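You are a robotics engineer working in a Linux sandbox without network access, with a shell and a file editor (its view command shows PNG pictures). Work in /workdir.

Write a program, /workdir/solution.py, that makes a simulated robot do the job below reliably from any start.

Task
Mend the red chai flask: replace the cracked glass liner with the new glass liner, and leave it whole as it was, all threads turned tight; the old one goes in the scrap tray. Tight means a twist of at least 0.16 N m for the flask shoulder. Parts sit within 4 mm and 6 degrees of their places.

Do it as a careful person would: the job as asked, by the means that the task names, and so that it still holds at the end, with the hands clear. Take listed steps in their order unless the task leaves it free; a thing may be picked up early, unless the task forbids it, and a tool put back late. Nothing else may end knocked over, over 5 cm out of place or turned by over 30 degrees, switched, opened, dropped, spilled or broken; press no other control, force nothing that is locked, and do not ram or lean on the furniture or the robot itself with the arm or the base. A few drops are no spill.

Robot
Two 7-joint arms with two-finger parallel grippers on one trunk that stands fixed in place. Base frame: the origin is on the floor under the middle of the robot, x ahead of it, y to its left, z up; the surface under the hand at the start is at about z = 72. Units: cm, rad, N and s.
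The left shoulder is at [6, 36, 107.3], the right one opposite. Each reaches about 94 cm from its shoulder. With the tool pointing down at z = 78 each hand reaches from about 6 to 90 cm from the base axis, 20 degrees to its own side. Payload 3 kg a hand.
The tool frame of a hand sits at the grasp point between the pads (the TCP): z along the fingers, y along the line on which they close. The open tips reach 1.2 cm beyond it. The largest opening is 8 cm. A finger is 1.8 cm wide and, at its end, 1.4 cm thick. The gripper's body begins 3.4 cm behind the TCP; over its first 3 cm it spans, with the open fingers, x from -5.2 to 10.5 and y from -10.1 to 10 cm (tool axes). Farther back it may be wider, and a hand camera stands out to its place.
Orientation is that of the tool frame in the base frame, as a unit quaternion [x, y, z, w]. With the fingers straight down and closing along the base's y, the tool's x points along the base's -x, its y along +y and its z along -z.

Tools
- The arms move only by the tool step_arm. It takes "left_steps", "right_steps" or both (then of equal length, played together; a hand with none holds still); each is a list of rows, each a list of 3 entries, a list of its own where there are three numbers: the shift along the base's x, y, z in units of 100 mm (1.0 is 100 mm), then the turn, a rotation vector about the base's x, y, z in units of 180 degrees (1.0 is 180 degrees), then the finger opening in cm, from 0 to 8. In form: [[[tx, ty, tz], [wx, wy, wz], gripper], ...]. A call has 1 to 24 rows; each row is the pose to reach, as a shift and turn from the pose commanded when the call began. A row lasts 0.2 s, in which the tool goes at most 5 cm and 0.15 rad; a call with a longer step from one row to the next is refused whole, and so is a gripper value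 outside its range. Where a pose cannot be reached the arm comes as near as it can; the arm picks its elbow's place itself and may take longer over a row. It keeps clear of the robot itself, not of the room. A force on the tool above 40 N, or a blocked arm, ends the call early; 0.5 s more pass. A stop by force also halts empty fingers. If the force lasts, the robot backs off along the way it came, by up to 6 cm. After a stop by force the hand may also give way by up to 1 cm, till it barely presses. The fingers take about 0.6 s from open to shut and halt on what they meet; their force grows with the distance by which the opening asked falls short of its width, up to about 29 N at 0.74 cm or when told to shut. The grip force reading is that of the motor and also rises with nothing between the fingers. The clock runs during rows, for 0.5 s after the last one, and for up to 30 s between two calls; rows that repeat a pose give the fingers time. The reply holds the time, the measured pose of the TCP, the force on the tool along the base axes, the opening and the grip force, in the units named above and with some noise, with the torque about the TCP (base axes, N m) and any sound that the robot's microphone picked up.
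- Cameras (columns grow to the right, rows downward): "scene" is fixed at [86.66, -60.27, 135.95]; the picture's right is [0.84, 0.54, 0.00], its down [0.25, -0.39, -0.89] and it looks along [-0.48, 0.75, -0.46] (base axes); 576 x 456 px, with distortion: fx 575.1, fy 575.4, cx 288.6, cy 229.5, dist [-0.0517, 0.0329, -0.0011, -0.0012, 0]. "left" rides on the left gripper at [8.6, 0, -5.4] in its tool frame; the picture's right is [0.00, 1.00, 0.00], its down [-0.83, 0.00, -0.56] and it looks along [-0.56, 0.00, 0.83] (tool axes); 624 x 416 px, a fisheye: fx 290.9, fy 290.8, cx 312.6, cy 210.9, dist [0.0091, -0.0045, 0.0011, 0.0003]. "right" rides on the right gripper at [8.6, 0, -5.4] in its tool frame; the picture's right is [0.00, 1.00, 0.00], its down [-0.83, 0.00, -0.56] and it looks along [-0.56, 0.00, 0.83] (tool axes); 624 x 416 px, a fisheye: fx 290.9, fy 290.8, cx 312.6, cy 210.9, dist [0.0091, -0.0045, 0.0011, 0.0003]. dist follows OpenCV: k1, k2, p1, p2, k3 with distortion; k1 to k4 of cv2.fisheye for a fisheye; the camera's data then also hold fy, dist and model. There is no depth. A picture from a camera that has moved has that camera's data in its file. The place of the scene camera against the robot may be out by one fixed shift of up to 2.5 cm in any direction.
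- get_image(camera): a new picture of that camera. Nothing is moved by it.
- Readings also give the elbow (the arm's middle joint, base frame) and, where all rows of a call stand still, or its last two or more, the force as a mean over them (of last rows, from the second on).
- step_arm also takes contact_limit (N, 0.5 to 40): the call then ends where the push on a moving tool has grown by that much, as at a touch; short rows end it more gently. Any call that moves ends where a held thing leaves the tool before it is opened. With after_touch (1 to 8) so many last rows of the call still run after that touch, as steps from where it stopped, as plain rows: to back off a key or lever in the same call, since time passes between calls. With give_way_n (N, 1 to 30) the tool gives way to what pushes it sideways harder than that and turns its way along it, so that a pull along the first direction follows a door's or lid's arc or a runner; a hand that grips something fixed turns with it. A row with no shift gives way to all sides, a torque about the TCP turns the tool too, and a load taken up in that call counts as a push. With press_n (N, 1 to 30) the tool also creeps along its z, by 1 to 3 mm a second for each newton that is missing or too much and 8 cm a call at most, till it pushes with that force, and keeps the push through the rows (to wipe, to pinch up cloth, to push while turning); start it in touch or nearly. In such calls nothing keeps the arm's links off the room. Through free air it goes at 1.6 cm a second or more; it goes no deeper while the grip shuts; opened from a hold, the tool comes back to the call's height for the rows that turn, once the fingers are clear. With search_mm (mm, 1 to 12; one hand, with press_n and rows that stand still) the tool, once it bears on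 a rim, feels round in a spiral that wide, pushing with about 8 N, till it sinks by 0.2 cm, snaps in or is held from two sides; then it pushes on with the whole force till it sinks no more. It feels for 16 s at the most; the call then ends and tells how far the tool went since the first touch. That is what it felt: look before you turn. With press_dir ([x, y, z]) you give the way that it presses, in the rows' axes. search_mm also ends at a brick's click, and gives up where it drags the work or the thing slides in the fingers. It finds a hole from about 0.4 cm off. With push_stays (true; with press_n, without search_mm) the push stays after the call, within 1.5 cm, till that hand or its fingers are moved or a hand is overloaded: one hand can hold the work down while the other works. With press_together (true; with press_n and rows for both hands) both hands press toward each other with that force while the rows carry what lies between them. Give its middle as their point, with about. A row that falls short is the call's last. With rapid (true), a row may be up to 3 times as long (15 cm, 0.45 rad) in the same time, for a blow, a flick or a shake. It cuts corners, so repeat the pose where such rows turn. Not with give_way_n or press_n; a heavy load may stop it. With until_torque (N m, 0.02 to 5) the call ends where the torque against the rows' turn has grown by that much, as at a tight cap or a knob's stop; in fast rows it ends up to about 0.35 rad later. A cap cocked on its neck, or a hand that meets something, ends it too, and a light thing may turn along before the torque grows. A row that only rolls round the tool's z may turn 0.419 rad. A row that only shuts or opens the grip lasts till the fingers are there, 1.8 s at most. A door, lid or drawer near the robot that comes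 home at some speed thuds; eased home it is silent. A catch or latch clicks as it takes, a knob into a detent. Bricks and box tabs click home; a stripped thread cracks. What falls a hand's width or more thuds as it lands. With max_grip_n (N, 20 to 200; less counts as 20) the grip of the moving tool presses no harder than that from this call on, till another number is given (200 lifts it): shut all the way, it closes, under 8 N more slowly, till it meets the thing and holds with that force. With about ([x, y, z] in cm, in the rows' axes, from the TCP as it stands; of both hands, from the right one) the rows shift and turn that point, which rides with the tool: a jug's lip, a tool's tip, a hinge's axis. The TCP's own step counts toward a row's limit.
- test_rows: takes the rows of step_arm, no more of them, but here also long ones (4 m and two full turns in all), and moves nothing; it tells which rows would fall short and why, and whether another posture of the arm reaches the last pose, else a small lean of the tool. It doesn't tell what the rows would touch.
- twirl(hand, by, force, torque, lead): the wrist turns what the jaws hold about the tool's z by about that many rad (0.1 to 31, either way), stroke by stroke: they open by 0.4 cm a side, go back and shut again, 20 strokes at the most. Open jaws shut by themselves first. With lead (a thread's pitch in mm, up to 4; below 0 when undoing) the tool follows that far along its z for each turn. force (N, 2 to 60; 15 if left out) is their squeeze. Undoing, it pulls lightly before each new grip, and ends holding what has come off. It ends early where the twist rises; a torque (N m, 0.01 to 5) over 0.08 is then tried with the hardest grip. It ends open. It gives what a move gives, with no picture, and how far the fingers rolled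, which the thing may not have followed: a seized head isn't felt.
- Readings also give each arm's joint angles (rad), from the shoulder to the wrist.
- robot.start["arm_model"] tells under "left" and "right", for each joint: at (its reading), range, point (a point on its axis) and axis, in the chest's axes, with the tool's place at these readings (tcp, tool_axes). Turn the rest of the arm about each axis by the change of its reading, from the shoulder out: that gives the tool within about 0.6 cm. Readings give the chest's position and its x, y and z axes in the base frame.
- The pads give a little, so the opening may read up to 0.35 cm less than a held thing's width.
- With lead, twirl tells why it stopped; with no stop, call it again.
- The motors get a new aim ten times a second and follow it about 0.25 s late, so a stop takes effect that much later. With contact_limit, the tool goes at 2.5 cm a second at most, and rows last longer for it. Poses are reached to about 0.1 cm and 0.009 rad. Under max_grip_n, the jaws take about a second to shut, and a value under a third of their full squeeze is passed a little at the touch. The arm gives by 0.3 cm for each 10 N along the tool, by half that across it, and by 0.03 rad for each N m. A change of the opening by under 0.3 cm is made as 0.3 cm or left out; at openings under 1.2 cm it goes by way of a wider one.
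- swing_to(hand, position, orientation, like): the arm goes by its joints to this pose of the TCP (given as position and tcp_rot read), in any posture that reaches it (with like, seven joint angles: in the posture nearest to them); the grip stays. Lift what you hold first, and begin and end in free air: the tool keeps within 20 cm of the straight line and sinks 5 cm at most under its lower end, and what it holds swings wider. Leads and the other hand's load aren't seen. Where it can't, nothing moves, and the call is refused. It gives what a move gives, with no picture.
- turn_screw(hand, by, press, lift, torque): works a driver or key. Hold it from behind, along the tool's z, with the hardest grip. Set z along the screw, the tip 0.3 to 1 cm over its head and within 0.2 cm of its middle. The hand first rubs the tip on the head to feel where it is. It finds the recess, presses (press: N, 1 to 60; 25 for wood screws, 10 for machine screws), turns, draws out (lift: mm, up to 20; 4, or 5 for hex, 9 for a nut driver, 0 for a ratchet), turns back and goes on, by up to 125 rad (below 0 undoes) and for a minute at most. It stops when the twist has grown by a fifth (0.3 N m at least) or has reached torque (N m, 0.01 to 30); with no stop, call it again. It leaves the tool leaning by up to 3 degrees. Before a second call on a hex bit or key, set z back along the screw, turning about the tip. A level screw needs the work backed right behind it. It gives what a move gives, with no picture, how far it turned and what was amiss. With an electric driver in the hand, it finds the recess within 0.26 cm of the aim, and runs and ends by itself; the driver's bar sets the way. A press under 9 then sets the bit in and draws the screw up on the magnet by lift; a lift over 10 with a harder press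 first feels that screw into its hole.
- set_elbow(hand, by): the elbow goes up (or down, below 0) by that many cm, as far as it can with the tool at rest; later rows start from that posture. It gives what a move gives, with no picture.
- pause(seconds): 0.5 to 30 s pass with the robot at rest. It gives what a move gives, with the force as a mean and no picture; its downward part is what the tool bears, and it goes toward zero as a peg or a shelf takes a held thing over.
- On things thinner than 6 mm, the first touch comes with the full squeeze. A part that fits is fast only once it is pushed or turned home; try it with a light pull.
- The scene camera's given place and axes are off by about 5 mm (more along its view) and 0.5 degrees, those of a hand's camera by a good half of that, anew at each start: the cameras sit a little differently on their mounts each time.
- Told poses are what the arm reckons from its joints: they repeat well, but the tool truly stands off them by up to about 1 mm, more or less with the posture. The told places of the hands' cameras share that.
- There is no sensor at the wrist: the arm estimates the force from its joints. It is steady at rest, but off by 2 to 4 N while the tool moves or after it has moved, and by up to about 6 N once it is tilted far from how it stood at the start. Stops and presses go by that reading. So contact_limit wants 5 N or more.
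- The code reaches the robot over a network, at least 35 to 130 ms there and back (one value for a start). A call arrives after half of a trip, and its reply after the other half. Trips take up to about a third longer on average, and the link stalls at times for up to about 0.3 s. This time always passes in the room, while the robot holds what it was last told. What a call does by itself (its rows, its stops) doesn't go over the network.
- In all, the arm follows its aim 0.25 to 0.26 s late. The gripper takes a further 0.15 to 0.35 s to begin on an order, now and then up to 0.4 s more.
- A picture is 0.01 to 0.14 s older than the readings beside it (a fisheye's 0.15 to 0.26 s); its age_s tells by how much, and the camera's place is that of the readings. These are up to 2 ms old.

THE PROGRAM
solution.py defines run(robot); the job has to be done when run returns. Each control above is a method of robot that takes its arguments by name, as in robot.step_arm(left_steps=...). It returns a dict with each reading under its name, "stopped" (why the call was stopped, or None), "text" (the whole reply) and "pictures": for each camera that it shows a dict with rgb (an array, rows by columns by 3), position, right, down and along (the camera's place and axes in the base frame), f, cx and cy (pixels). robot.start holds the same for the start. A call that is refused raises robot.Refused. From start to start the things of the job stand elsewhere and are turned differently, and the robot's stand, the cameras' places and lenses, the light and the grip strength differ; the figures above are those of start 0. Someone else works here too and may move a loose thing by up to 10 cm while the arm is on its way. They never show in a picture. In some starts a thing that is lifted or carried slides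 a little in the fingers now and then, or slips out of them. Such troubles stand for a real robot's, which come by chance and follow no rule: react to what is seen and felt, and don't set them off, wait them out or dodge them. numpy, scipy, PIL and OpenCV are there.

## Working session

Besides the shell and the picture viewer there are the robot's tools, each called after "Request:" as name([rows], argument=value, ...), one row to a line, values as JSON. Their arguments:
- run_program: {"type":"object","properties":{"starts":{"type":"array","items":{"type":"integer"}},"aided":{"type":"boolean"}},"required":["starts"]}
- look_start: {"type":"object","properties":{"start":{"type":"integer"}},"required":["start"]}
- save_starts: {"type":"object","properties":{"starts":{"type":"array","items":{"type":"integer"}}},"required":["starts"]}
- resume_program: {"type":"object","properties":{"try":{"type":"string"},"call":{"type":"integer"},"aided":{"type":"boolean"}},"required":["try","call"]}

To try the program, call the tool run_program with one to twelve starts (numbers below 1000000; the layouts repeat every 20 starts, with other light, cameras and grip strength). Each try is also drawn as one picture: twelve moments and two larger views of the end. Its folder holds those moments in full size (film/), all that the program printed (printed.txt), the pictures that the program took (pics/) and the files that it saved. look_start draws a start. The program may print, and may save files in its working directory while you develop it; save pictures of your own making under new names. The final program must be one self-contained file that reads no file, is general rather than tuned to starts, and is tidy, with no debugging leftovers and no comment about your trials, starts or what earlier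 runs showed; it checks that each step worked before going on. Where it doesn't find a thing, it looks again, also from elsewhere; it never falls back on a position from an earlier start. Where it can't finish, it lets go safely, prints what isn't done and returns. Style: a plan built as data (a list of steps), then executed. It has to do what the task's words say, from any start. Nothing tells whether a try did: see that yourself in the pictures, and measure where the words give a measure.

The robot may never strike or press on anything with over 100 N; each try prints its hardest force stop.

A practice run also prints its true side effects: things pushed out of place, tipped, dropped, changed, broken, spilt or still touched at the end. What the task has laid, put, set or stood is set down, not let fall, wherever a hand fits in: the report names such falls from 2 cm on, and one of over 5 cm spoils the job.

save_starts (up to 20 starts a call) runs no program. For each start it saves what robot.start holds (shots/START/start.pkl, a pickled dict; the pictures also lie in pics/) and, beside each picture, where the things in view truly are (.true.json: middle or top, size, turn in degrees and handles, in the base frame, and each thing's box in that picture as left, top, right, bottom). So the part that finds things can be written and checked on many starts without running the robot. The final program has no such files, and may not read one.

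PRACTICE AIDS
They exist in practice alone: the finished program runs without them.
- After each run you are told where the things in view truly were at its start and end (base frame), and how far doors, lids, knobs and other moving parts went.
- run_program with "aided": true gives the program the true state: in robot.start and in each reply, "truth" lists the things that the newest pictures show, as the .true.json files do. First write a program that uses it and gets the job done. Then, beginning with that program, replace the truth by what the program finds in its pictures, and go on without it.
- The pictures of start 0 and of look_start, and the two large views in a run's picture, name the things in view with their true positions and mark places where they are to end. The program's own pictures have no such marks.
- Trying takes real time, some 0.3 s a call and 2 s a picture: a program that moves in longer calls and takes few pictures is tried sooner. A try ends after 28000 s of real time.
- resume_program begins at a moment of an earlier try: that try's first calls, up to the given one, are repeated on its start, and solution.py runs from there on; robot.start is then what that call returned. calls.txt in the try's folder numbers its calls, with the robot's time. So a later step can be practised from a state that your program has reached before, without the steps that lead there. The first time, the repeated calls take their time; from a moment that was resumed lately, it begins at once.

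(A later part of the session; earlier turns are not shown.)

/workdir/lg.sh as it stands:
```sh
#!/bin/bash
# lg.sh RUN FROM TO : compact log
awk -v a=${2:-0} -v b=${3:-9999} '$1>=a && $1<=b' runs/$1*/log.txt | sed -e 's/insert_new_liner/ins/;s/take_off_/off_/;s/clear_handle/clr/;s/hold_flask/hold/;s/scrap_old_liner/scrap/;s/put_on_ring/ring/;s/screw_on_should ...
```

View /workdir/runs/020_start34/film.png

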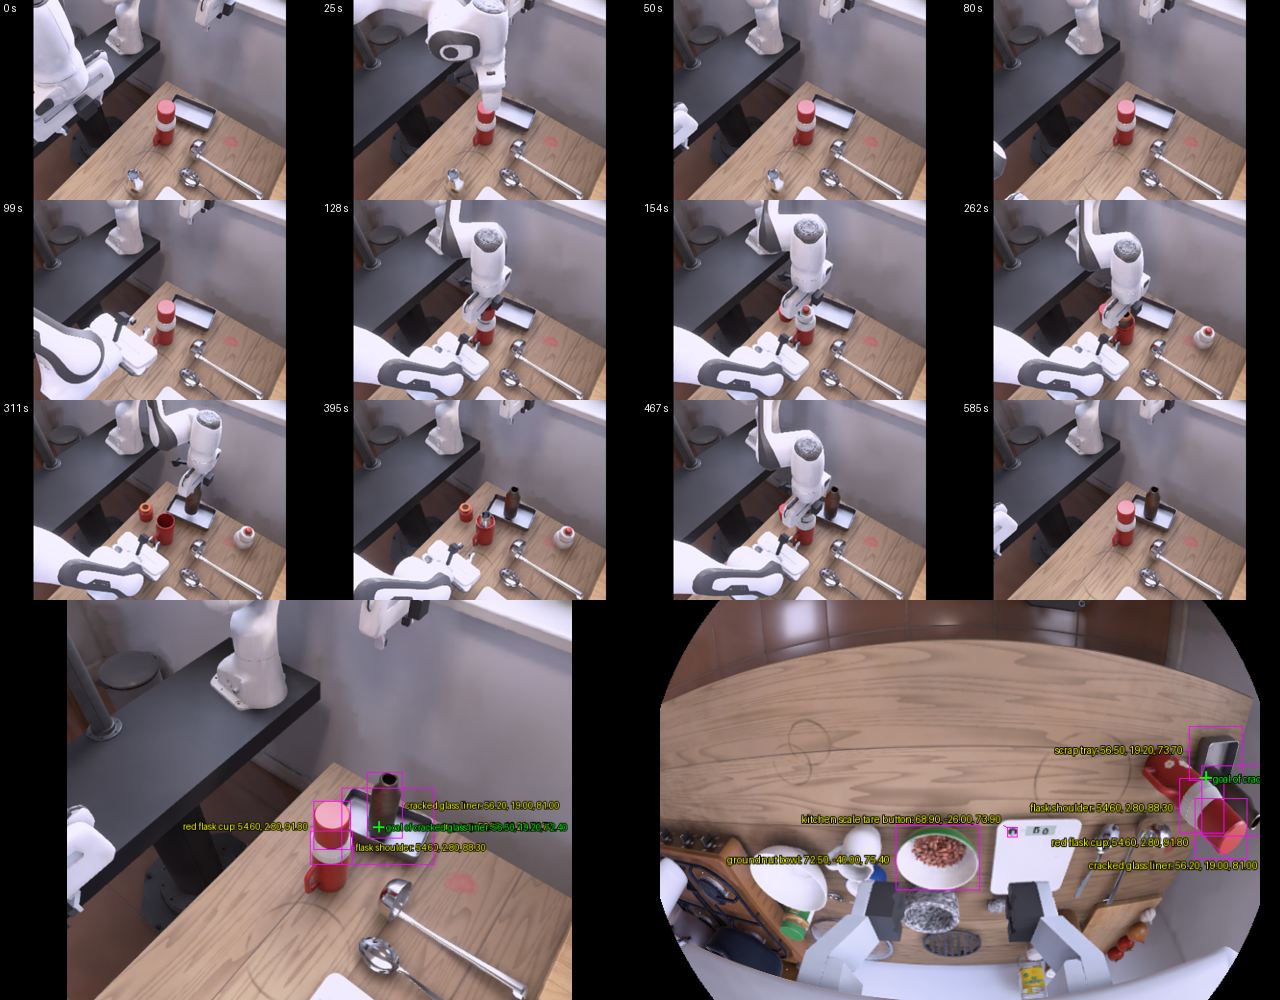

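```bash
cd /workdir && grep twirl runs/020*/log.txt | sed 's/.*STOP//'; ./lg.sh 020 225 228 400
```

```text
 it has come off its thread and is still held ['fingers rolled: -13.614', 'strokes: 5']
 the twist at the wrist rose to the torque asked for ['fingers rolled: 12.217', 'strokes: 6']
 the twist at the wrist rose to the torque asked for ['fingers rolled: 0.017', 'strokes: 2']
225 559.3 cup l [54.39 2.74 93.87] w 6.2 38.9 F [0 0 -0] L10 
226 564.7 cup l [54.57 2.72 92.32] w 6.2 39.2 F [-6 4 22] L30 ['heard: snap']
227 565.9 cup l [54.56 2.74 92.31] w 6.2 38.8 F [-0 2 -1] L30 STOP r1 the force on the tool passed its limit at 46 N (the readings 
228 565.9 T red flask cup [54.6, 2.8, 97.8] -> [54.6, 2.7, 91.8] yaw -92.0 tilt 0
```

```bash
cd /workdir && wc -l main.py dbg.py && cat main.py
```

```text
  850 main.py
   90 dbg.py
  940 total
"""Mend the chai flask: swap its cracked glass liner for the new one and close it up again.

The right hand steadies the flask by its handle and carries the new liner; the left hand does the rest.
Every part is round, so each is found as a set of circles in the pictures of the hand cameras.
Units are cm, degrees and N. A pose is (x, y, z, yaw, pitch); a part's place is the middle of its top rim.
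"""
from dataclasses import dataclass

import cv2
import numpy as np
from scipy.spatial.transform import Rotation

TABLE = 72.0
OPEN = 8.0
LOOK_HEIGHT = 8.3           # of the grasp point over a part that is being measured
TRAVEL_Z = 98.5             # empty fingers pass over everything at this height
TRAY_SIZE = np.array([20.0, 11.0])
TRAY_RIM, TRAY_FLOOR = 3.5, 0.4
HANDLE_REACH, HANDLE_HEIGHT, HANDLE_WIDTH = 6.8, 7.3, 1.15
HOLD_PITCH = 10.0
THREAD_PITCH_MM, THREAD_LENGTH = 4, 0.8
TIGHT_TORQUE = 0.28
RING_PINCH, RING_SQUASH = 4.0, 2.5     # finger openings for the rubber ring on a neck and off it


@dataclass(frozen=True)
class Part:
    name: str
    height: float           # from its foot to its top rim
    radius: float
    seat: float             # height of its top rim over the table in the whole flask
    rims: tuple             # circular edges: radius, depth under the top, visible arc (0 faces the camera)
    tints: tuple            # colour, inner and outer radius, depth under the top
    grip_depth: float = 0.0
    grip_width: float = 0.0
    knob: float = 0.0       # what stands above the top rim


LINER_RIMS = ((1.35, 0.02, 0, 360), (1.9, 0.05, 0, 360))
CASING = Part("casing", 14.0, 3.6, 14.0,
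              ((3.12, 0.0, -100, 100), (3.42, 0.0, 0, 360)), (("red", 3.1, 3.4, 0.0),))
CUP = Part("cup", 5.9, 3.1, 22.7,
           ((2.84, 0.0, 0, 360), (3.12, 0.38, -120, 120), (3.12, 6.0, -50, 50)), (("red", 0.0, 1.0, 5.2),),
           grip_depth=2.4, grip_width=6.2)
SHOULDER = Part("shoulder", 7.4, 3.7, 20.0,
                ((1.8, 0.0, -110, 110), (2.8, 0.15, 0, 360), (1.25, -1.65, 70, 290)),
                (("red", 0.0, 0.9, -1.2), ("grey", 2.0, 2.6, 0.0)),
                grip_depth=1.1, grip_width=5.5, knob=1.9)
RING = Part("seal ring", 1.3, 2.2, 18.2,
            ((1.27, 0.0, 0, 360), (2.22, 0.0, 0, 360), (2.22, 1.3, -60, 60)), (("orange", 1.4, 2.1, 0.0),),
            grip_depth=-0.15, grip_width=4.4)
OLD_LINER = Part("cracked liner", 17.2, 2.9, 17.8, LINER_RIMS, (("dark", 0.0, 1.2, 0.0),),
                 grip_depth=0.8, grip_width=3.6)
NEW_LINER = Part("new liner", 17.2, 2.9, 17.8, LINER_RIMS,
                 (("steel", 0.0, 1.25, 0.0), ("white", 1.45, 1.8, 0.0), ("glint", 1.45, 1.8, 0.0),
                  ("shade", 0.9, 1.25, 0.0), ("shade", 2.0, 2.3, 0.0)),
                 grip_depth=0.8, grip_width=3.6)


class Failure(Exception):
    """A step cannot be finished."""


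class Dropped(Failure):
    """The held part has left the fingers."""


def heading(angle):
    return np.array([np.cos(np.radians(angle)), np.sin(np.radians(angle))])


def turned(offsets, angle):
    """Level offsets, turned about the vertical."""
    return offsets[..., :1] * heading(angle) + offsets[..., 1:2] * heading(angle + 90)


def apart(a, b):
    return np.hypot(a[..., 0] - b[0], a[..., 1] - b[1])


def grid(low, high, step, z=0.0):
    x, y = np.meshgrid(np.arange(low[0], high[0] + 1e-6, step), np.arange(low[1], high[1] + 1e-6, step))
    return np.dstack([x, y, np.full_like(x, z)])


# ---------------------------------------------------------------- pictures

def blur(image, sigma):
    return cv2.GaussianBlur(np.asarray(image, np.float32), (0, 0), sigma)


def grow(image, cells):
    return cv2.dilate(image, cv2.getStructuringElement(cv2.MORPH_ELLIPSE, (2 * int(cells) + 1,) * 2))


def correlate(image, kernel):
    return cv2.filter2D(np.ascontiguousarray(image), -1, kernel.astype(np.float32), borderType=cv2.BORDER_CONSTANT)


def edge_field(image, sigma):
    """Cosine and sine of twice the edge normal, about 1 long on an edge whatever its contrast."""
    smooth = blur(image, sigma)
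    gx, gy = (cv2.Sobel(smooth, cv2.CV_32F, dx, 1 - dx, scale=1 / 8) for dx in (1, 0))
    xx, yy, xy = (gx * gx).sum(-1), (gy * gy).sum(-1), (gx * gy).sum(-1)
    return np.dstack([xx - yy, 2 * xy]) / (2 * blur(xx + yy, 3 * sigma) + 2 * (0.04 / sigma) ** 2)[..., None]


def colour_masks(image):
    """Colour classes, judged against the wood of the table so that light and colour cast drop out."""
    red, green, blue = cv2.split(blur(image, 1.0))
    layers = np.dstack([red - green - (green - blue), red - blue, green])
    woody = (layers[..., 1] > 0.12) & (abs(layers[..., 0] - 0.06) < 0.12) & (green > np.log(60))
    wood = np.median(layers[woody], axis=0) if woody.any() else np.array([0.05, 0.35, 4.8], np.float32)
    hue, warmth, light = cv2.split(layers - wood)
    grey = (warmth < -0.2) & (abs(hue) < 0.2)
    return {
        "wood": (abs(hue) < 0.09) & (warmth > -0.17) & (warmth < 0.25) & (light > -0.7) & (light < 0.45),
        "brown": (hue > -0.09) & (hue < 0.6) & (warmth > -0.17) & (warmth < 0.7) & (light > -0.8),
        "red": (hue > 0.5) & (warmth - hue < 0.2),
        "orange": (warmth - hue > 0.8) & (warmth + hue > 0.2),
        "grey": grey,
        "white": grey & (light > 0),
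        "steel": grey & (light < 0.4),
        "dark": light < -0.7,
        "glint": blue > blur(blue, 7) + 0.06,
        "shade": blue < blur(blue, 7) - 0.03,
    }


class View:
    """A picture of a hand camera, with the camera's place corrected by its hand's calibration."""

    def __init__(self, picture, hand):
        self.hand = hand
        self.axes = np.array([picture[key] for key in ("right", "down", "along")], float)
        self.told_place = np.array(picture["position"], float)
        self.focal = np.array([picture["f"], picture["fy"]])
        self.middle = np.array([picture["cx"], picture["cy"]])
        self.bend = [*picture["dist"][::-1], 1]
        self.image = np.log(np.asarray(picture["rgb"], np.float32) + 6)
        self.edges = edge_field(self.image, 0.9)
        self.colours = colour_masks(self.image)

    @property
    def eye(self):
        return self.told_place + self.hand.camera_shift @ self.axes

    def pixels(self, points):
        p = (points - self.eye) @ self.axes.T
        r = np.hypot(p[..., 0], p[..., 1]) + 1e-9
        angle = np.arctan2(r, p[..., 2])
        scale = angle * np.polyval(self.bend, angle * angle) / r
        return p[..., :2] * scale[..., None] * self.focal + self.middle

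    def read(self, layer, points):
        """The values of a picture layer where a two-dimensional array of points appears."""
        uv = self.pixels(points).astype(np.float32)
        return cv2.remap(np.asarray(layer, np.float32), uv[..., 0], uv[..., 1], cv2.INTER_LINEAR)

    def shows(self, colour, points):
        return self.read(self.colours[colour], points)


def rim_support(view, part, poses):
    """How well the part's rims lie on edges, for rows of x, y, z and the lean toward x and y."""
    axis = np.column_stack([poses[:, 3:], np.ones(len(poses))])
    axis /= np.linalg.norm(axis, axis=1, keepdims=True)
    toward = view.eye - poses[:, :3]
    toward -= axis * (toward * axis).sum(1, keepdims=True)
    toward /= np.linalg.norm(toward, axis=1, keepdims=True)
    radius, depth, angle = np.array([(r, d, a) for r, d, first, last in part.rims
                                     for a in np.radians(np.arange(first + 3, last, 6))]).T[..., None]
    outward = np.cos(angle) * toward[:, None] + np.sin(angle) * np.cross(axis, toward)[:, None]
    points = poses[:, None, :3] - depth * axis[:, None] + radius * outward
    du, dv = np.moveaxis(view.pixels(points + 0.05 * np.cross(axis[:, None], outward)) - view.pixels(points), -1, 0)
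    edges = view.read(view.edges, points)
    return ((edges[..., 0] * (dv * dv - du * du) - edges[..., 1] * 2 * du * dv) / (du * du + dv * dv + 1e-12)).mean(1)


def fit(view, part, start, spread):
    """The pose near `start` that the rims support best, and that support. Rows of `spread` span the search."""
    rng = np.random.default_rng(0)
    pose, spread = np.pad(start, (0, 5 - len(start))), np.array(spread, float)
    for count in (1500,) + (240,) * 9:
        trials = pose + rng.standard_normal((count, len(spread))) @ spread
        trials[0] = pose
        best = trials[np.argsort(-rim_support(view, part, trials))[:20]]
        pose = best[0] if count > 240 else best[:8].mean(0)
        spread = (best - pose) / 4
    return pose, rim_support(view, part, pose[None])[0]


def fit_level(view, part, place):
    pose, support = fit(view, part, place, np.eye(5)[:2] * 0.15)
    return pose[:3], support


def fit_height(view, part, place):
    """Like fit_level, but the part's size in the picture tells its height as well."""
    ray = (place - view.eye) / np.linalg.norm(place - view.eye)
    pose, support = fit(view, part, place, np.vstack([np.eye(5)[:2] * 0.12, np.r_[0.6 * ray, 0, 0]]))
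    return pose[:3], support


def likeness(view, part, plane):
    """For each point of a level 1 mm grid, how much the picture looks like the part's top being there."""
    offsets = grid((-4, -4), (4, 4), 0.1)
    distance, angle = apart(offsets, (0, 0)), np.arctan2(offsets[..., 1], offsets[..., 0])
    band = sum(np.exp(-((distance - r) / 0.06) ** 2) for r, depth, _, _ in part.rims if abs(depth) < 0.2)
    cosine, sine = cv2.split(edge_field(view.read(view.image, plane), 1.0))
    score = 0
    for sector in range(5):
        arc = band * ((angle + np.pi) // (0.4 * np.pi) % 5 == sector)
        arc /= arc.sum()
        score += np.sqrt((correlate(cosine, arc * np.cos(2 * angle)) + correlate(sine, arc * np.sin(2 * angle))).clip(0)) / 5
    score = score ** 2
    for colour, inner, outer, depth in part.tints:
        patch = (distance >= inner) & (distance <= outer)
        score *= np.clip(correlate(view.shows(colour, plane - [0, 0, depth]), patch / patch.sum()) / 0.65, 0, 1)
    return score


def locate(view, part, near, reach):
    """The place of the upright part within `reach` of `near` and at its height, or None."""
    plane = grid(near - reach - 4, near + reach + 4, 0.1, near[2])
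    score = likeness(view, part, plane) * (apart(plane, near) < reach)
    if score.max() < 0.08:
        return None
    place, support = fit_level(view, part, plane.reshape(-1, 3)[score.argmax()])
    return place if support > 0.33 else None


def spot_in_views(views, part, near, reach):
    """The rough place on which several views agree, or None."""
    plane = grid(near - reach, near + reach, 0.1, near[2])
    score = blur(sum(grow(np.maximum(likeness(view, part, plane), 0), 4) for view in views), 3)
    return plane.reshape(-1, 3)[score.argmax()] if score.max() > 0.04 * len(views) else None


def find_flask(views):
    """The rough place of the cup, as the top of a red column with a white collar, or None."""
    stripes = (("red", 3), ("red", 7), ("red", 11), ("white", 14.5), ("red", 19), ("red", 21.5))
    score = blur(np.mean([view.shows(colour, CELLS + [0, 0, z]) for view in views for colour, z in stripes], 0), 2)
    return CELLS.reshape(-1, 3)[score.argmax()] + [0, 0, CUP.seat] if score.max() > 0.35 else None


def find_handle(views, axis):
    """The direction in which the red handle stands off the flask's axis, or None."""
    reach, height = np.array([(4.8, 11.0), (5.6, 11.0), (6.4, 10.6), (7.0, 9.5), (7.0, 8.0), (7.0, 6.5), (7.0, 5.0)]).T
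    angles = np.arange(-180.0, 180.0)
    score = np.zeros(len(angles))
    for sideways, weight in ((-1.3, -1), (-0.3, 1), (0, 1), (0.3, 1), (1.3, -1)):
        level = np.array([turned(np.column_stack([reach, np.full_like(reach, sideways)]), a) for a in angles])
        points = np.dstack([level + axis[:2], np.tile(TABLE + height, (len(angles), 1))])
        for view in views:
            eye = view.eye[:2] - axis[:2]
            beside_body = abs(level @ [eye[1], -eye[0]]) > (CASING.radius + 0.4) * apart(level, eye)
            score += weight * (view.shows("red", points) * beside_body).mean(1)
    score = sum(np.roll(score, k) for k in range(-3, 4)) / 7
    return angles[score.argmax()] if score.max() > 0.8 else None


def find_tray(views, near, reach):
    """The middle and the heading of the grey tray, by the outline of its rim, or None."""
    plane = grid(near - reach - 12, near + reach + 12, 0.2, TABLE + TRAY_RIM)
    edges = np.mean([blur(edge_field(view.read(view.image, plane), 1.0), 1.0) for view in views], axis=0)
    wood = np.mean([view.shows("wood", plane) for view in views], axis=0)
    grey = np.mean([view.shows("steel", plane) for view in views], axis=0)
    offsets = grid((-13, -13), (13, 13), 0.2)
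    best, found = 0.07, None
    for angle in range(-90, 90, 3):
        beyond = abs(turned(offsets, -angle)) - TRAY_SIZE / 2
        out = beyond.max(-1)
        rim = (abs(out + 0.1) < 0.25) * np.where(beyond[..., 0] > beyond[..., 1], 1, -1)
        along = heading(2 * angle)
        score = correlate(edges[..., 0] * float(along[0]) + edges[..., 1] * float(along[1]), rim / abs(rim).sum())
        inside, around = (out < -0.4) & (out > -2.5), (out > 0.4) & (out < 1.6)
        score = score.clip(0) * correlate(grey, inside / inside.sum()) * np.sqrt(correlate(wood, around / around.sum()).clip(0))
        score *= apart(plane, near) < reach
        if score.max() > best:
            best, found = score.max(), (plane.reshape(-1, 3)[score.argmax()], angle)
    return found


# ---------------------------------------------------------------- the table

CELL = 0.5
CELLS = grid((10, -70), (105, 60), CELL, TABLE)


def at_cells(layer, points):
    index = np.rint((points[..., :2] - CELLS[0, 0, :2]) / CELL).astype(int)
    return layer[index[..., 1].clip(0, len(layer) - 1), index[..., 0].clip(0, layer.shape[1] - 1)]


def box_cells(middle, angle, size):
    return (abs(turned(CELLS[..., :2] - middle[:2], -angle)) < np.array(size) / 2).all(-1)


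def map_table(views, movable):
    """The table top and the clutter on it; the cells under the `movable` things count as bare."""
    def votes(colour, height):
        return sum(view.shows(colour, CELLS + [0, 0, height]) for view in views)

    bare = ((votes("wood", 0) > 2.5) | movable).astype(np.uint8)
    outlines, _ = cv2.findContours(cv2.morphologyEx(bare, cv2.MORPH_OPEN, np.ones((5, 5))),
                                   cv2.RETR_EXTERNAL, cv2.CHAIN_APPROX_SIMPLE)
    top = cv2.fillConvexPoly(np.zeros_like(bare), cv2.convexHull(max(outlines, key=cv2.contourArea)), 1)
    inland = cv2.distanceTransform(top, cv2.DIST_L2, 5) * CELL
    clutter = ((votes("brown", 0) < 2.5) & (inland > 2)) | ((votes("brown", 6) < 1.5) & (inland > 6))
    return inland > 0, clutter & ~movable


def hand_outline(hand, places, yaws, load):
    """The underside of the hand and its load at these places: pairs of points and height over the grasp point."""
    def patch(low, high):
< truncated lines 321-505 >
..._LINER.radius))
        free = self.table & (heights == 0) & ~self.corridor()
        space = cv2.distanceTransform(free.astype(np.uint8), cv2.DIST_L2, 5) * CELL - part.radius
        reach = apart(CELLS, hand.shoulder)
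        fits = (space > 1) & (reach > 30) & (reach < 76) & (hand.sign * (CELLS[..., 1] - self.axis[1]) > aside)
        spots = CELLS[::3, ::3][fits[::3, ::3]]
        if not len(spots):
            raise Failure(f"there is no room on the table for the {part.name}")
        places, yaws = np.repeat(spots, len(hand.yaws), axis=0), np.tile(hand.yaws, len(spots))
        room = elbow_room(heights, hand_outline(hand, places[:, :2], yaws, None), TABLE + part.height - part.grip_depth)
        merit = (np.minimum(room, 3) + np.minimum(at_cells(space, places), 4) / 2
                 - apart(places, hand.position) / 30 - abs(yaws) / 200)
        if room[merit.argmax()] < 1:
            raise Failure(f"there is no room for the hand to set the {part.name} down")
        return places[merit.argmax()] + [0, 0, part.height]

    # Finding things.

    def survey(self):
        """Look at the table from both sides, and calibrate both hand cameras on the cup."""
        views = []
        for shift in ((0, 0, 0), (6, 5, 4), (-2, -5, -2)):
            for hand in (self.left, self.right):
                for place, yaw in (((36, 22, 110), 0), ((52, 25, 110), -90)):
                    hand.travel(np.add(place, shift) * [1, hand.sign, 1], yaw * hand.sign)
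                    views.append(hand.look())
                hand.rest()
            cup = find_flask(views[-4:])
            if cup is None:
                continue
            self.axis = cup[:2]
            for hand in (self.right, self.left):
                close = self.calibrate(hand)
                views += close
                hand.rest()
            self.handle = find_handle(close, self.axis)
            self.tray = find_tray(views, cup, 35)
            liner = spot_in_views(views[-10:-6], NEW_LINER, np.r_[self.axis, TABLE + NEW_LINER.height], 45)
            if self.handle is not None and self.tray and liner is not None:
                self.loose[NEW_LINER] = liner
                movable = (box_cells(*self.tray, TRAY_SIZE + 4) | self.handle_cells(0, 10, 7)
                           | (apart(CELLS, self.axis) < 6) | (apart(CELLS, liner) < 5))
                self.table, self.clutter = map_table(views, movable)
                return
        raise Failure("the flask, the new liner and the tray are not all in sight")

    def calibrate(self, hand):
        """Find the shift of the hand's camera that makes the cup stand in one place from three sides."""
        for _ in range(4):
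            hand.camera_shift = np.zeros(3)
            views, rows, seen = [], [], []
            for yaw in hand.sign * np.array([45, -45, -135]):
                place = self.place_of(CUP)
                hand.travel(place + [0, 0, LOOK_HEIGHT], yaw)
                view = hand.look()
                place = locate(view, CUP, place, 12)
                if place is not None:
                    self.axis = place[:2]
                    views.append(view)
                    rows.append(np.column_stack([np.eye(3)[:, :2], -view.axes.T]))
                    seen.append(fit_height(view, CUP, place)[0] - [0, 0, place[2]])
            if len(views) == 3:
                answer = np.linalg.lstsq(np.vstack(rows), np.hstack(seen), rcond=None)[0]
                if abs(np.vstack(rows) @ answer - np.hstack(seen)).max() < 0.3:
                    self.axis, hand.camera_shift = answer[:2], answer[2:]
                    return views
        raise Failure(f"the {hand.side} camera does not see the cup steadily")

    def sight(self, hand, part):
        """Measure the part from right above it, following it if it has been moved; leaves the hand there."""
        place, misses = self.place_of(part), 0
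        for _ in range(10):
            yaw = self.yaw_at(hand, part, place)
            over = place + [0, 0, LOOK_HEIGHT]
            if misses:
                over = np.r_[place[:2] + 3 * heading(120 * misses), max(over[2], TRAVEL_Z) + misses]
            hand.travel(over, yaw - hand.sign * 50 * (misses % 3))
            seen = locate(hand.look(), part, place, 3 if self.held and part in self.stack else 13)
            if seen is None:
                misses += 1
                if misses > 5:
                    break
                continue
            if part in self.loose:
                self.loose[part] = seen
            else:
                self.axis = seen[:2]
            if not misses and apart(seen, place) < 1:
                return seen
            place, misses = seen, 0
        raise Failure(f"the {part.name} is not in sight")

    # Handling parts.

    def grasp(self, hand, part, squeeze_to=0.0):
        for _ in range(4):
            hand.release()
            place = self.sight(hand, part)
            grip = place - [0, 0, part.grip_depth]
            hand.move(place + [0, 0, part.knob + 3], step=2)
            seen, support = fit_level(hand.look(), part, place)
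            if support > 0.37 and apart(seen, place) < 0.5:
                hand.move(grip + [0, 0, 0.6], step=0.5, touch=9)
                hand.move(grip, step=0.2, touch=7)
                if abs(hand.position[2] - grip[2]) < 0.35:
                    self.miss = place[:2] - hand.position[:2]
                    hand.grip(part.grip_width + 0.8, part.grip_width + 0.4, part.grip_width, squeeze_to)
                    if hand.width > max(squeeze_to + 0.03, 1.5) and hand.width < part.grip_width + 0.35:
                        return
                    hand.release()
            hand.move_z(place[2] + LOOK_HEIGHT, step=2)
        raise Failure(f"the {part.name} cannot be gripped")

    def take(self, hand, part):
        hand.load = part
        if self.loose.pop(part, None) is None:
            self.stack.remove(part)

    def carry(self, hand, place, yaw):
        """Take the load to above a place, as low as the things on the way allow."""
        start, share = hand.pose, np.linspace(0, 1, 50)
        way, yaws = start[:2] + share[:, None] * (place[:2] - start[:2]), start[3] + share * (yaw - start[3])
        z = lowest_pass(self.heights(), hand_outline(hand, way, yaws, hand.load), 1.5).max()
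        z = max(z, TABLE + 1.5 + hand.load.height - hand.load.grip_depth, start[2])
        if not (hand.move_z(z, step=1.0) and hand.move([*place[:2], z, yaw], step=2.0)):
            raise Failure(f"the {hand.load.name} meets something on its way")

    def lower(self, hand, place):
        """Lower the load until it rests; True if that is at the height of the place."""
        hand.look()
        z = place[2] - hand.load.grip_depth
        hand.move([*place[:2], z + 1.0], step=0.5, touch=10)
        for _ in range(3):
            hand.move([*place[:2], z - 0.4], step=0.1, touch=7)
            if hand.position[2] < z + 0.3:
                return True
        return False

    def put(self, hand, place):
        part = hand.load
        self.carry(hand, place, self.yaw_at(hand, part, place))
        if not self.lower(hand, place):
            raise Failure(f"the {part.name} does not go down to its place")
        if part is RING:
            hand.move_z(hand.position[2] + 0.15)
        let_go_at, sideways = hand.position, hand.rotation.apply([0, 1, 0])
        hand.release()
        if apart(place, self.axis) < 2:
            self.stack.append(part)
        else:
            self.loose[part] = place
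        error = (self.sight(hand, part) - let_go_at)[:2] @ sideways[:2]
        if abs(error) < 0.3:
            hand.camera_shift[0] -= 0.4 * error

    def recover(self):
        """Find a part again that has slipped out of the fingers."""
        hand = self.left if self.left.load else self.right
        part, near = hand.load, hand.position[:2]
        hand.release()
        hand.move_z(max(hand.position[2], TRAVEL_Z))
        hand.look()
        if apart(near, self.axis) < 3:
            self.stack.append(part)
        else:
            self.loose[part] = np.r_[near, TABLE + part.height]
        self.sight(hand, part)

    # The steps.

    def clear_handle(self):
        """Stand the new liner aside if the right hand needs its place."""
        hand = self.right
        place = self.sight(hand, NEW_LINER)
        if (self.corridor() & (apart(CELLS, place) < NEW_LINER.radius + 1.5)).any():
            self.grasp(hand, NEW_LINER)
            spot = self.parking(hand, NEW_LINER, aside=15)
            self.take(hand, NEW_LINER)
            self.put(hand, spot)

    def hold_flask(self):
        """The right hand takes the handle from the side while the left camera watches from above."""
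        hand, top = self.right, self.stack[-1]

        def pose(reach, z, pitch=HOLD_PITCH):
            return [*(self.axis + reach * heading(self.handle)), z, self.handle, pitch]

        for _ in range(3):
            self.left.rest()
            self.sight(hand, top)
            axis = self.axis
            hand.move_z(103)
            hand.opening = 4.0
            hand.follow([pose(13, 102, 60), pose(13, 99)])
            hand.move(pose(11.5, TABLE + HANDLE_HEIGHT), step=1.0, touch=12)
            self.sight(self.left, top)
            if apart(self.axis, axis) < 0.7 and hand.move(pose(HANDLE_REACH, TABLE + HANDLE_HEIGHT), step=0.5, touch=10):
                hand.grip(0)
                if abs(hand.width - HANDLE_WIDTH) < 0.3:
                    self.held = True
                    self.sight(self.left, top)
                    return
            self.let_go()
        raise Failure("the handle cannot be gripped")

    def let_go(self):
        hand = self.right
        self.left.rest()
        hand.grip(4.0)
        self.held = False
        yaw = hand.pose[3]
        back = hand.position[:2] + 5 * heading(yaw)
        hand.move(back, step=1.5)
        hand.follow([[*back, 99, yaw, HOLD_PITCH], [*back, 102, yaw, 60], [*back, 103, 0, 90]])

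    def take_off_cup(self):
        hand = self.left
        self.grasp(hand, CUP)
        self.take(hand, CUP)
        hand.move_z(hand.position[2] + 2, step=0.25)
        self.put(hand, self.parking(hand, CUP))

    def take_off_shoulder(self):
        hand = self.left
        for _ in range(3):
            self.grasp(hand, SHOULDER)
            hand.twirl(by=-16, force=25, lead=-THREAD_PITCH_MM)
            hand.grip(0)
            if hand.move_z(hand.position[2] + 1.2, step=0.15, touch=10):
                self.take(hand, SHOULDER)
                self.put(hand, self.parking(hand, SHOULDER))
                return
        raise Failure("the shoulder does not come off")

    def take_off_ring(self):
        hand = self.left
        self.grasp(hand, RING, RING_PINCH)
        self.take(hand, RING)
        self.put(hand, self.loose[CUP] + [0, 0, RING.height])

    def scrap_old_liner(self):
        hand = self.left
        hand.travel([*self.tray[0][:2], TRAVEL_Z], 0)
        self.tray = find_tray([hand.look()], self.tray[0], 12) or self.tray
        self.grasp(hand, OLD_LINER)
        self.take(hand, OLD_LINER)
        self.put(hand, np.r_[self.tray[0][:2], TABLE + TRAY_FLOOR + OLD_LINER.height])

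    def insert_new_liner(self):
        hand = self.right
        self.sight(hand, CASING)
        self.grasp(hand, NEW_LINER)
        self.take(hand, NEW_LINER)
        self.carry(hand, self.axis + [0, -11], 0)
        hand.move_z(103.5, step=1.0)
        seen = locate(hand.look(), CASING, self.place_of(CASING), 12)
        self.put(hand, self.place_of(NEW_LINER))

    def put_on_ring(self, nudge=(0, 0), lift=0.15):
        hand = self.left
        neck = self.sight(hand, NEW_LINER)
        self.grasp(hand, RING, RING_SQUASH)
        self.take(hand, RING)
        along, yaw = self.miss @ heading(hand.pose[3]), self.handle + 90
        place = np.r_[neck[:2] + nudge - along * heading(yaw), neck[2] + RING.height]
        self.carry(hand, place, yaw)
        self.lower(hand, place)
        hand.settle(np.r_[place[:2], hand.position[2] + lift])
        hand.look()
        hand.release()
        self.stack.append(RING)
        hand.move_z(self.place_of(RING)[2] + LOOK_HEIGHT)
        seen = locate(hand.look(), RING, self.place_of(RING), 1.5)

    def screw_on_shoulder(self):
        hand = self.left
        self.sight(hand, CASING)
        self.grasp(hand, SHOULDER)
        self.take(hand, SHOULDER)
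        place = self.place_of(SHOULDER) + [0, 0, THREAD_LENGTH]
        self.carry(hand, place, self.handle + 90)
        if not self.lower(hand, place):
            raise Failure("the shoulder does not go down onto its thread")
        hand.load = None
        self.stack.append(SHOULDER)
        for by in (20, 8):
            stopped = hand.twirl(by=by, force=20, lead=THREAD_PITCH_MM, torque=TIGHT_TORQUE)
        if "torque" not in stopped:
            raise Failure("the shoulder does not get tight")
        hand.release()
        self.sight(hand, SHOULDER)

    def push_on_cup(self):
        hand = self.left
        self.grasp(hand, CUP)
        self.take(hand, CUP)
        place = self.place_of(CUP)
        self.carry(hand, place, self.handle + 90)
        hand.look()
        hand.move([*place[:2], place[2] - CUP.grip_depth + 1.5], step=0.5, touch=10)
        hand.move([*place[:2], place[2] - CUP.grip_depth - 1.2], step=0.12, touch=30)
        hand.look()
        hand.release()
        self.stack.append(CUP)
        self.sight(hand, CUP)

    def finish(self):
        self.right.rest()

    def give_up(self):
        pass


PLAN = [
    ("find the flask, the new liner and the scrap tray", Job.survey),
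    ("clear the way to the handle", Job.clear_handle),
    ("hold the flask by its handle", Job.hold_flask),
    ("take the cup off", Job.take_off_cup),
    ("unscrew the shoulder", Job.take_off_shoulder),
    ("take the seal ring off", Job.take_off_ring),
    ("put the cracked liner in the scrap tray", Job.scrap_old_liner),
    ("let go of the handle", Job.let_go),
    ("put the new liner in", Job.insert_new_liner),
    ("hold the flask again", Job.hold_flask),
    ("put the seal ring back", Job.put_on_ring),
    ("screw the shoulder on tight", Job.screw_on_shoulder),
    ("push the cup on", Job.push_on_cup),
    ("let go of the flask", Job.let_go),
    ("take the hands away", Job.finish),
]


def run(robot):
    job = Job(robot)
    for index, (_, step) in enumerate(PLAN):
        try:
            for _ in range(5):
                try:
                    step(job)
                    break
                except Dropped as slip:
                    print(slip)
                    job.recover()
            else:
                raise Failure("the part keeps slipping")
        except (Failure, robot.Refused) as trouble:
            job.give_up()
            print(f"Stopped, as {trouble}. Not done: " + "; ".join(name for name, _ in PLAN[index:]) + ".")
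            return
    print("The flask is mended.")
```

```bash
cd /workdir && cat dbg.py mk.sh lg.sh rd.py tools.py; ls; ls runs
```

```text
# ================= debug wrapper (not part of the final program)
import pickle as _pk, sys as _sys, traceback as _tb
_NAMES = {"casing": "flask casing", "cup": "red flask cup", "shoulder": "flask shoulder", "seal ring": "seal ring",
          "cracked liner": "cracked glass liner", "new liner": "new glass liner"}
_L = dict(lines=[], pics=[], n=0, t=0, truth={})
def _log(*a):
    _L['lines'].append(f"{_L['n']:3d} {_L['t']:6.1f} " + ' '.join(str(x) for x in a))
def _f(v, k=2):
    return 'None' if v is None else '[' + ' '.join(f'{x:.{k}f}' for x in np.ravel(v)) + ']'
def _true_top(part, truth):
    for t in truth or []:
        if t['name'] == _NAMES[part.name]:
            c = np.array(t['centre'], float); c[2] = t['foot_top_z'][1]
            if part.name == 'casing': c[:2] -= 2.0 * heading(t['yaw'])
            return c
def _stack():
    f = _sys._getframe(2); out = []
    while f:
        if isinstance(f.f_locals.get('self'), Job) and not f.f_code.co_name.startswith('<'): out.append(f.f_code.co_name)
        f = f.f_back
    return '/'.join(out[::-1])
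class _Spy:
    def __init__(s, r): s.r = r; s.start = r.start; s.Refused = r.Refused; s.last = dict(r.start)
    def __getattr__(s, name):
        def call(**kw):
            rep = getattr(s.r, name)(**kw); _L['n'] += 1; s.last.update(rep); _L['t'] = s.last['time_s']
            if name == 'get_image':
                h = kw['camera']; pic = rep['pictures'][h]; truth = rep.get('truth') or []
                _L['pics'].append(dict(n=_L['n'], hand=h, tag=_stack(), truth=truth, pic={k: v for k, v in pic.items() if k != 'rgb'},
                                       pos=s.last.get(h + '_position'), rot=s.last.get(h + '_tcp_rot'), width=s.last.get(h + '_gripper_width')))
                _L['now'] = truth
                for t in truth:
                    o = _L['truth'].get(t['name'])
                    if o and 'centre' in t and (np.linalg.norm(np.array(o['centre']) - t['centre']) > 0.25 or abs(o.get('tilt', 0) - t.get('tilt', 0)) > 1):
                        _log('      T', t['name'], o['centre'], '->', t['centre'], 'yaw', t.get('yaw'), 'tilt', t.get('tilt'))
                        _L['truth'][t['name']] = t
                    if not o: _L['truth'][t['name']] = t
            else:
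                h = kw.get('hand') or ('left' if 'left_steps' in kw else 'right')
                extra = {k: v for k, v in kw.items() if not k.endswith('_steps') and k != 'hand'}
                said = [l for l in rep['text'].split('\n') if not l.startswith(('left', 'right', 'chest', 'time', 'stopped', 'stops so far'))]
                _log(_stack(), h[0], '' if name == 'step_arm' else name, _f(rep[h + '_position']), 'w', rep[h + '_gripper_width'], rep[h + '_grip_force'],
                     'F', _f(rep[h + '_ft_force'], 0), extra or '', ('STOP ' + rep['stopped'][:90]) if rep['stopped'] else '', said or '')
            return rep
        return call
_locate = locate
def locate(view, part, near, reach):
    p = _locate(view, part, near, reach); t = _true_top(part, _L.get('now'))
    e = _L['pics'][-1]; e['part'] = part.name; e['near'] = near; e['reach'] = reach; e['found'] = p
    _log('   locate', part.name, _f(p), 'err', _f(None if p is None or t is None else p - t),
         'sup %.2f' % (0 if p is None else rim_support(view, part, np.r_[p, 0, 0][None])[0]))
    return p
_look = Hand.look
def _look2(self):
    v = _look(self); _L['pics'][-1].update(shift=self.camera_shift.copy(), load=self.load and self.load.name); return v
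Hand.look = _look2
_RESUME = None
_STATES = []
_PARTS = {p.name: p for p in (CASING, CUP, SHOULDER, RING, OLD_LINER, NEW_LINER)}
def _save(job, name):
    d = {k: v for k, v in vars(job).items() if k not in ('left', 'right', 'stack', 'loose')}
    _STATES.append(dict(step=name, n=_L['n'], d=d, stack=[p.name for p in job.stack], loose={p.name: v for p, v in job.loose.items()},
                        hands={h.side: (h.camera_shift.copy(), h.opening) for h in (job.left, job.right)}))
def _load(job, st):
    vars(job).update(st['d']); job.stack = [_PARTS[n] for n in st['stack']]; job.loose = {_PARTS[n]: v for n, v in st['loose'].items()}
    for h in (job.left, job.right): h.camera_shift, h.opening = st['hands'][h.side]
    _L['n'] = st['n']
def _wrap(name, step):
    def f(job, *a):
        if _L.get('state'): _load(job, _L.pop('state'))
        _save(job, name); _log('=====', name); step(job, *a)
    return f
_run = run
def run(robot):
    import time; t0 = time.time()
    if _RESUME:
        st = [x for x in _pk.load(open(_RESUME[0] + '/states.pkl', 'rb')) if x['n'] == _RESUME[1]][-1]
        _L['state'] = st
        if len(_RESUME) == 2: PLAN[:] = PLAN[[p[0] for p in PLAN].index(st['step']):]
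    PLAN[:] = [(p[0], _wrap(p[0], p[1]), *p[2:]) for p in PLAN]
    try:
        _run(_Spy(robot))
    except Exception:
        _tb.print_exc(file=_sys.stdout)
    finally:
        _log('real time', round(time.time() - t0), 'cpu', round(time.process_time()))
        open('log.txt', 'w').write('\n'.join(_L['lines']) + '\n')
        _pk.dump(_L['pics'], open('pics.pkl', 'wb')); _pk.dump(_STATES, open('states.pkl', 'wb'))
#!/bin/bash
cat main.py dbg.py "$@" > solution.py && python3 -c "import ast;ast.parse(open('solution.py').read())"
#!/bin/bash
# lg.sh RUN FROM TO : compact log
awk -v a=${2:-0} -v b=${3:-9999} '$1>=a && $1<=b' runs/$1*/log.txt | sed -e 's/insert_new_liner/ins/;s/take_off_/off_/;s/clear_handle/clr/;s/hold_flask/hold/;s/scrap_old_liner/scrap/;s/put_on_ring/ring/;s/screw_on_shoulder/screw/;s/push_on_cup/cup/' -e "s/{'contact_limit': \([0-9]*\)}/L\1/;s/stopped in row \([0-9]*\) ([a-z]* hand): /r\1 /;s/the force on the tool changed.*/touch/" | tr -s ' ' | cut -c1-${4:-170}
import pickle,glob,types,numpy as np,cv2
from main import *
NAMES = {"casing": "flask casing", "cup": "red flask cup", "shoulder": "flask shoulder", "seal ring": "seal ring","cracked liner": "cracked glass liner", "new liner": "new glass liner"}
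PARTS = {p.name: p for p in (CASING, CUP, SHOULDER, RING, OLD_LINER, NEW_LINER)}
def load(pat):
    out=[]
    for d in sorted(glob.glob('runs/'+pat+'*')):
        try: P=pickle.load(open(d+'/pics.pkl','rb'))
        except FileNotFoundError: continue
        F=sorted(glob.glob(d+'/pics/*.png'),key=lambda f:int(f.split('/')[-1].split('_')[0]))[-len(P):]
        for e,f in zip(P,F):
            assert f.endswith(e['hand']+'.png'),(f,e['n'])
            e['file']=f;e['run']=d[5:];out.append(e)
    return out
def view(e):
    return View({**e['pic'],'rgb':cv2.imread(e['file'])[:,:,::-1]},types.SimpleNamespace(camera_shift=e['shift']))
def truth(e,name):
    for t in e['truth']:
        if t['name']==NAMES.get(name,name): return t
def top(e,name):
    t=truth(e,name)
    if t is None: return None
    c=np.array(t['centre'],float);c[2]=t['foot_top_z'][1]
    if name=='casing': c[:2]-=2*heading(t['yaw'])
    if name=='shoulder' or name=='seal ring' or 1: return c
def draw(e,part,pose,im=None,col=(0,255,0)):
    v=view(e);im=cv2.imread(e['file']) if im is None else im
    pose=np.pad(pose,(0,5-len(pose)));ax=np.r_[pose[3:],1];ax/=np.linalg.norm(ax)
    t=v.eye-pose[:3];t-=ax*(t@ax);t/=np.linalg.norm(t)
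    for r,d,a,b in part.rims:
        for an in np.radians(np.arange(a,b,10)):
            u=v.pixels(pose[:3]-d*ax+r*(np.cos(an)*t+np.sin(an)*np.cross(ax,t)));cv2.circle(im,(int(round(u[0])),int(round(u[1]))),0,col,1)
    return im
import cv2,numpy as np,sys
def sheet(paths,out,cols=3,scale=1.0,labels=None):
    ims=[cv2.imread(p) if isinstance(p,str) else p for p in paths]
    ims=[cv2.resize(i,None,fx=scale,fy=scale,interpolation=cv2.INTER_CUBIC if scale>1 else cv2.INTER_AREA) for i in ims]
    h=max(i.shape[0] for i in ims);w=max(i.shape[1] for i in ims)
    rows=(len(ims)+cols-1)//cols
    S=np.zeros((rows*h,cols*w,3),np.uint8)
    for k,i in enumerate(ims):
        i=i.copy()
        l=labels[k] if labels else (paths[k][-28:] if isinstance(paths[k],str) else str(k))
        cv2.putText(i,l,(4,14),0,0.45,(0,0,0),3);cv2.putText(i,l,(4,14),0,0.45,(0,255,255),1)
        S[k//cols*h:k//cols*h+i.shape[0],k%cols*w:k%cols*w+i.shape[1]]=i
    cv2.imwrite(out,S)
cam.py
data.py
dbg.py
e1.py
e10.py
e11.py
e12.py
e2.py
e3.py
e4.py
e5.py
e6.py
e7.py
e8.py
e9.py
kin.py
kit.py
lg.sh
main.py
mk.sh
pics
rd.py
runs
shots
solution.py
start0
t1.py
t2.py
t3.py
t4.py
t5.py
t6.py
t7.py
t8.py
t9.py
tmp
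tools.py
v1.py
002_start1
003_start0
004_start0
005_start15
006_start15
007_start15
008_start4
009_start15
010_start15
011_start15
013_start20
014_start21
014_start22
014_start23
014_start24
014_start25
014_start26
014_start27
014_start28
014_start29
014_start30
014_start31
014_start32
015_start33
016_start33
017_start33
018_start33
019_start34
020_start34
```

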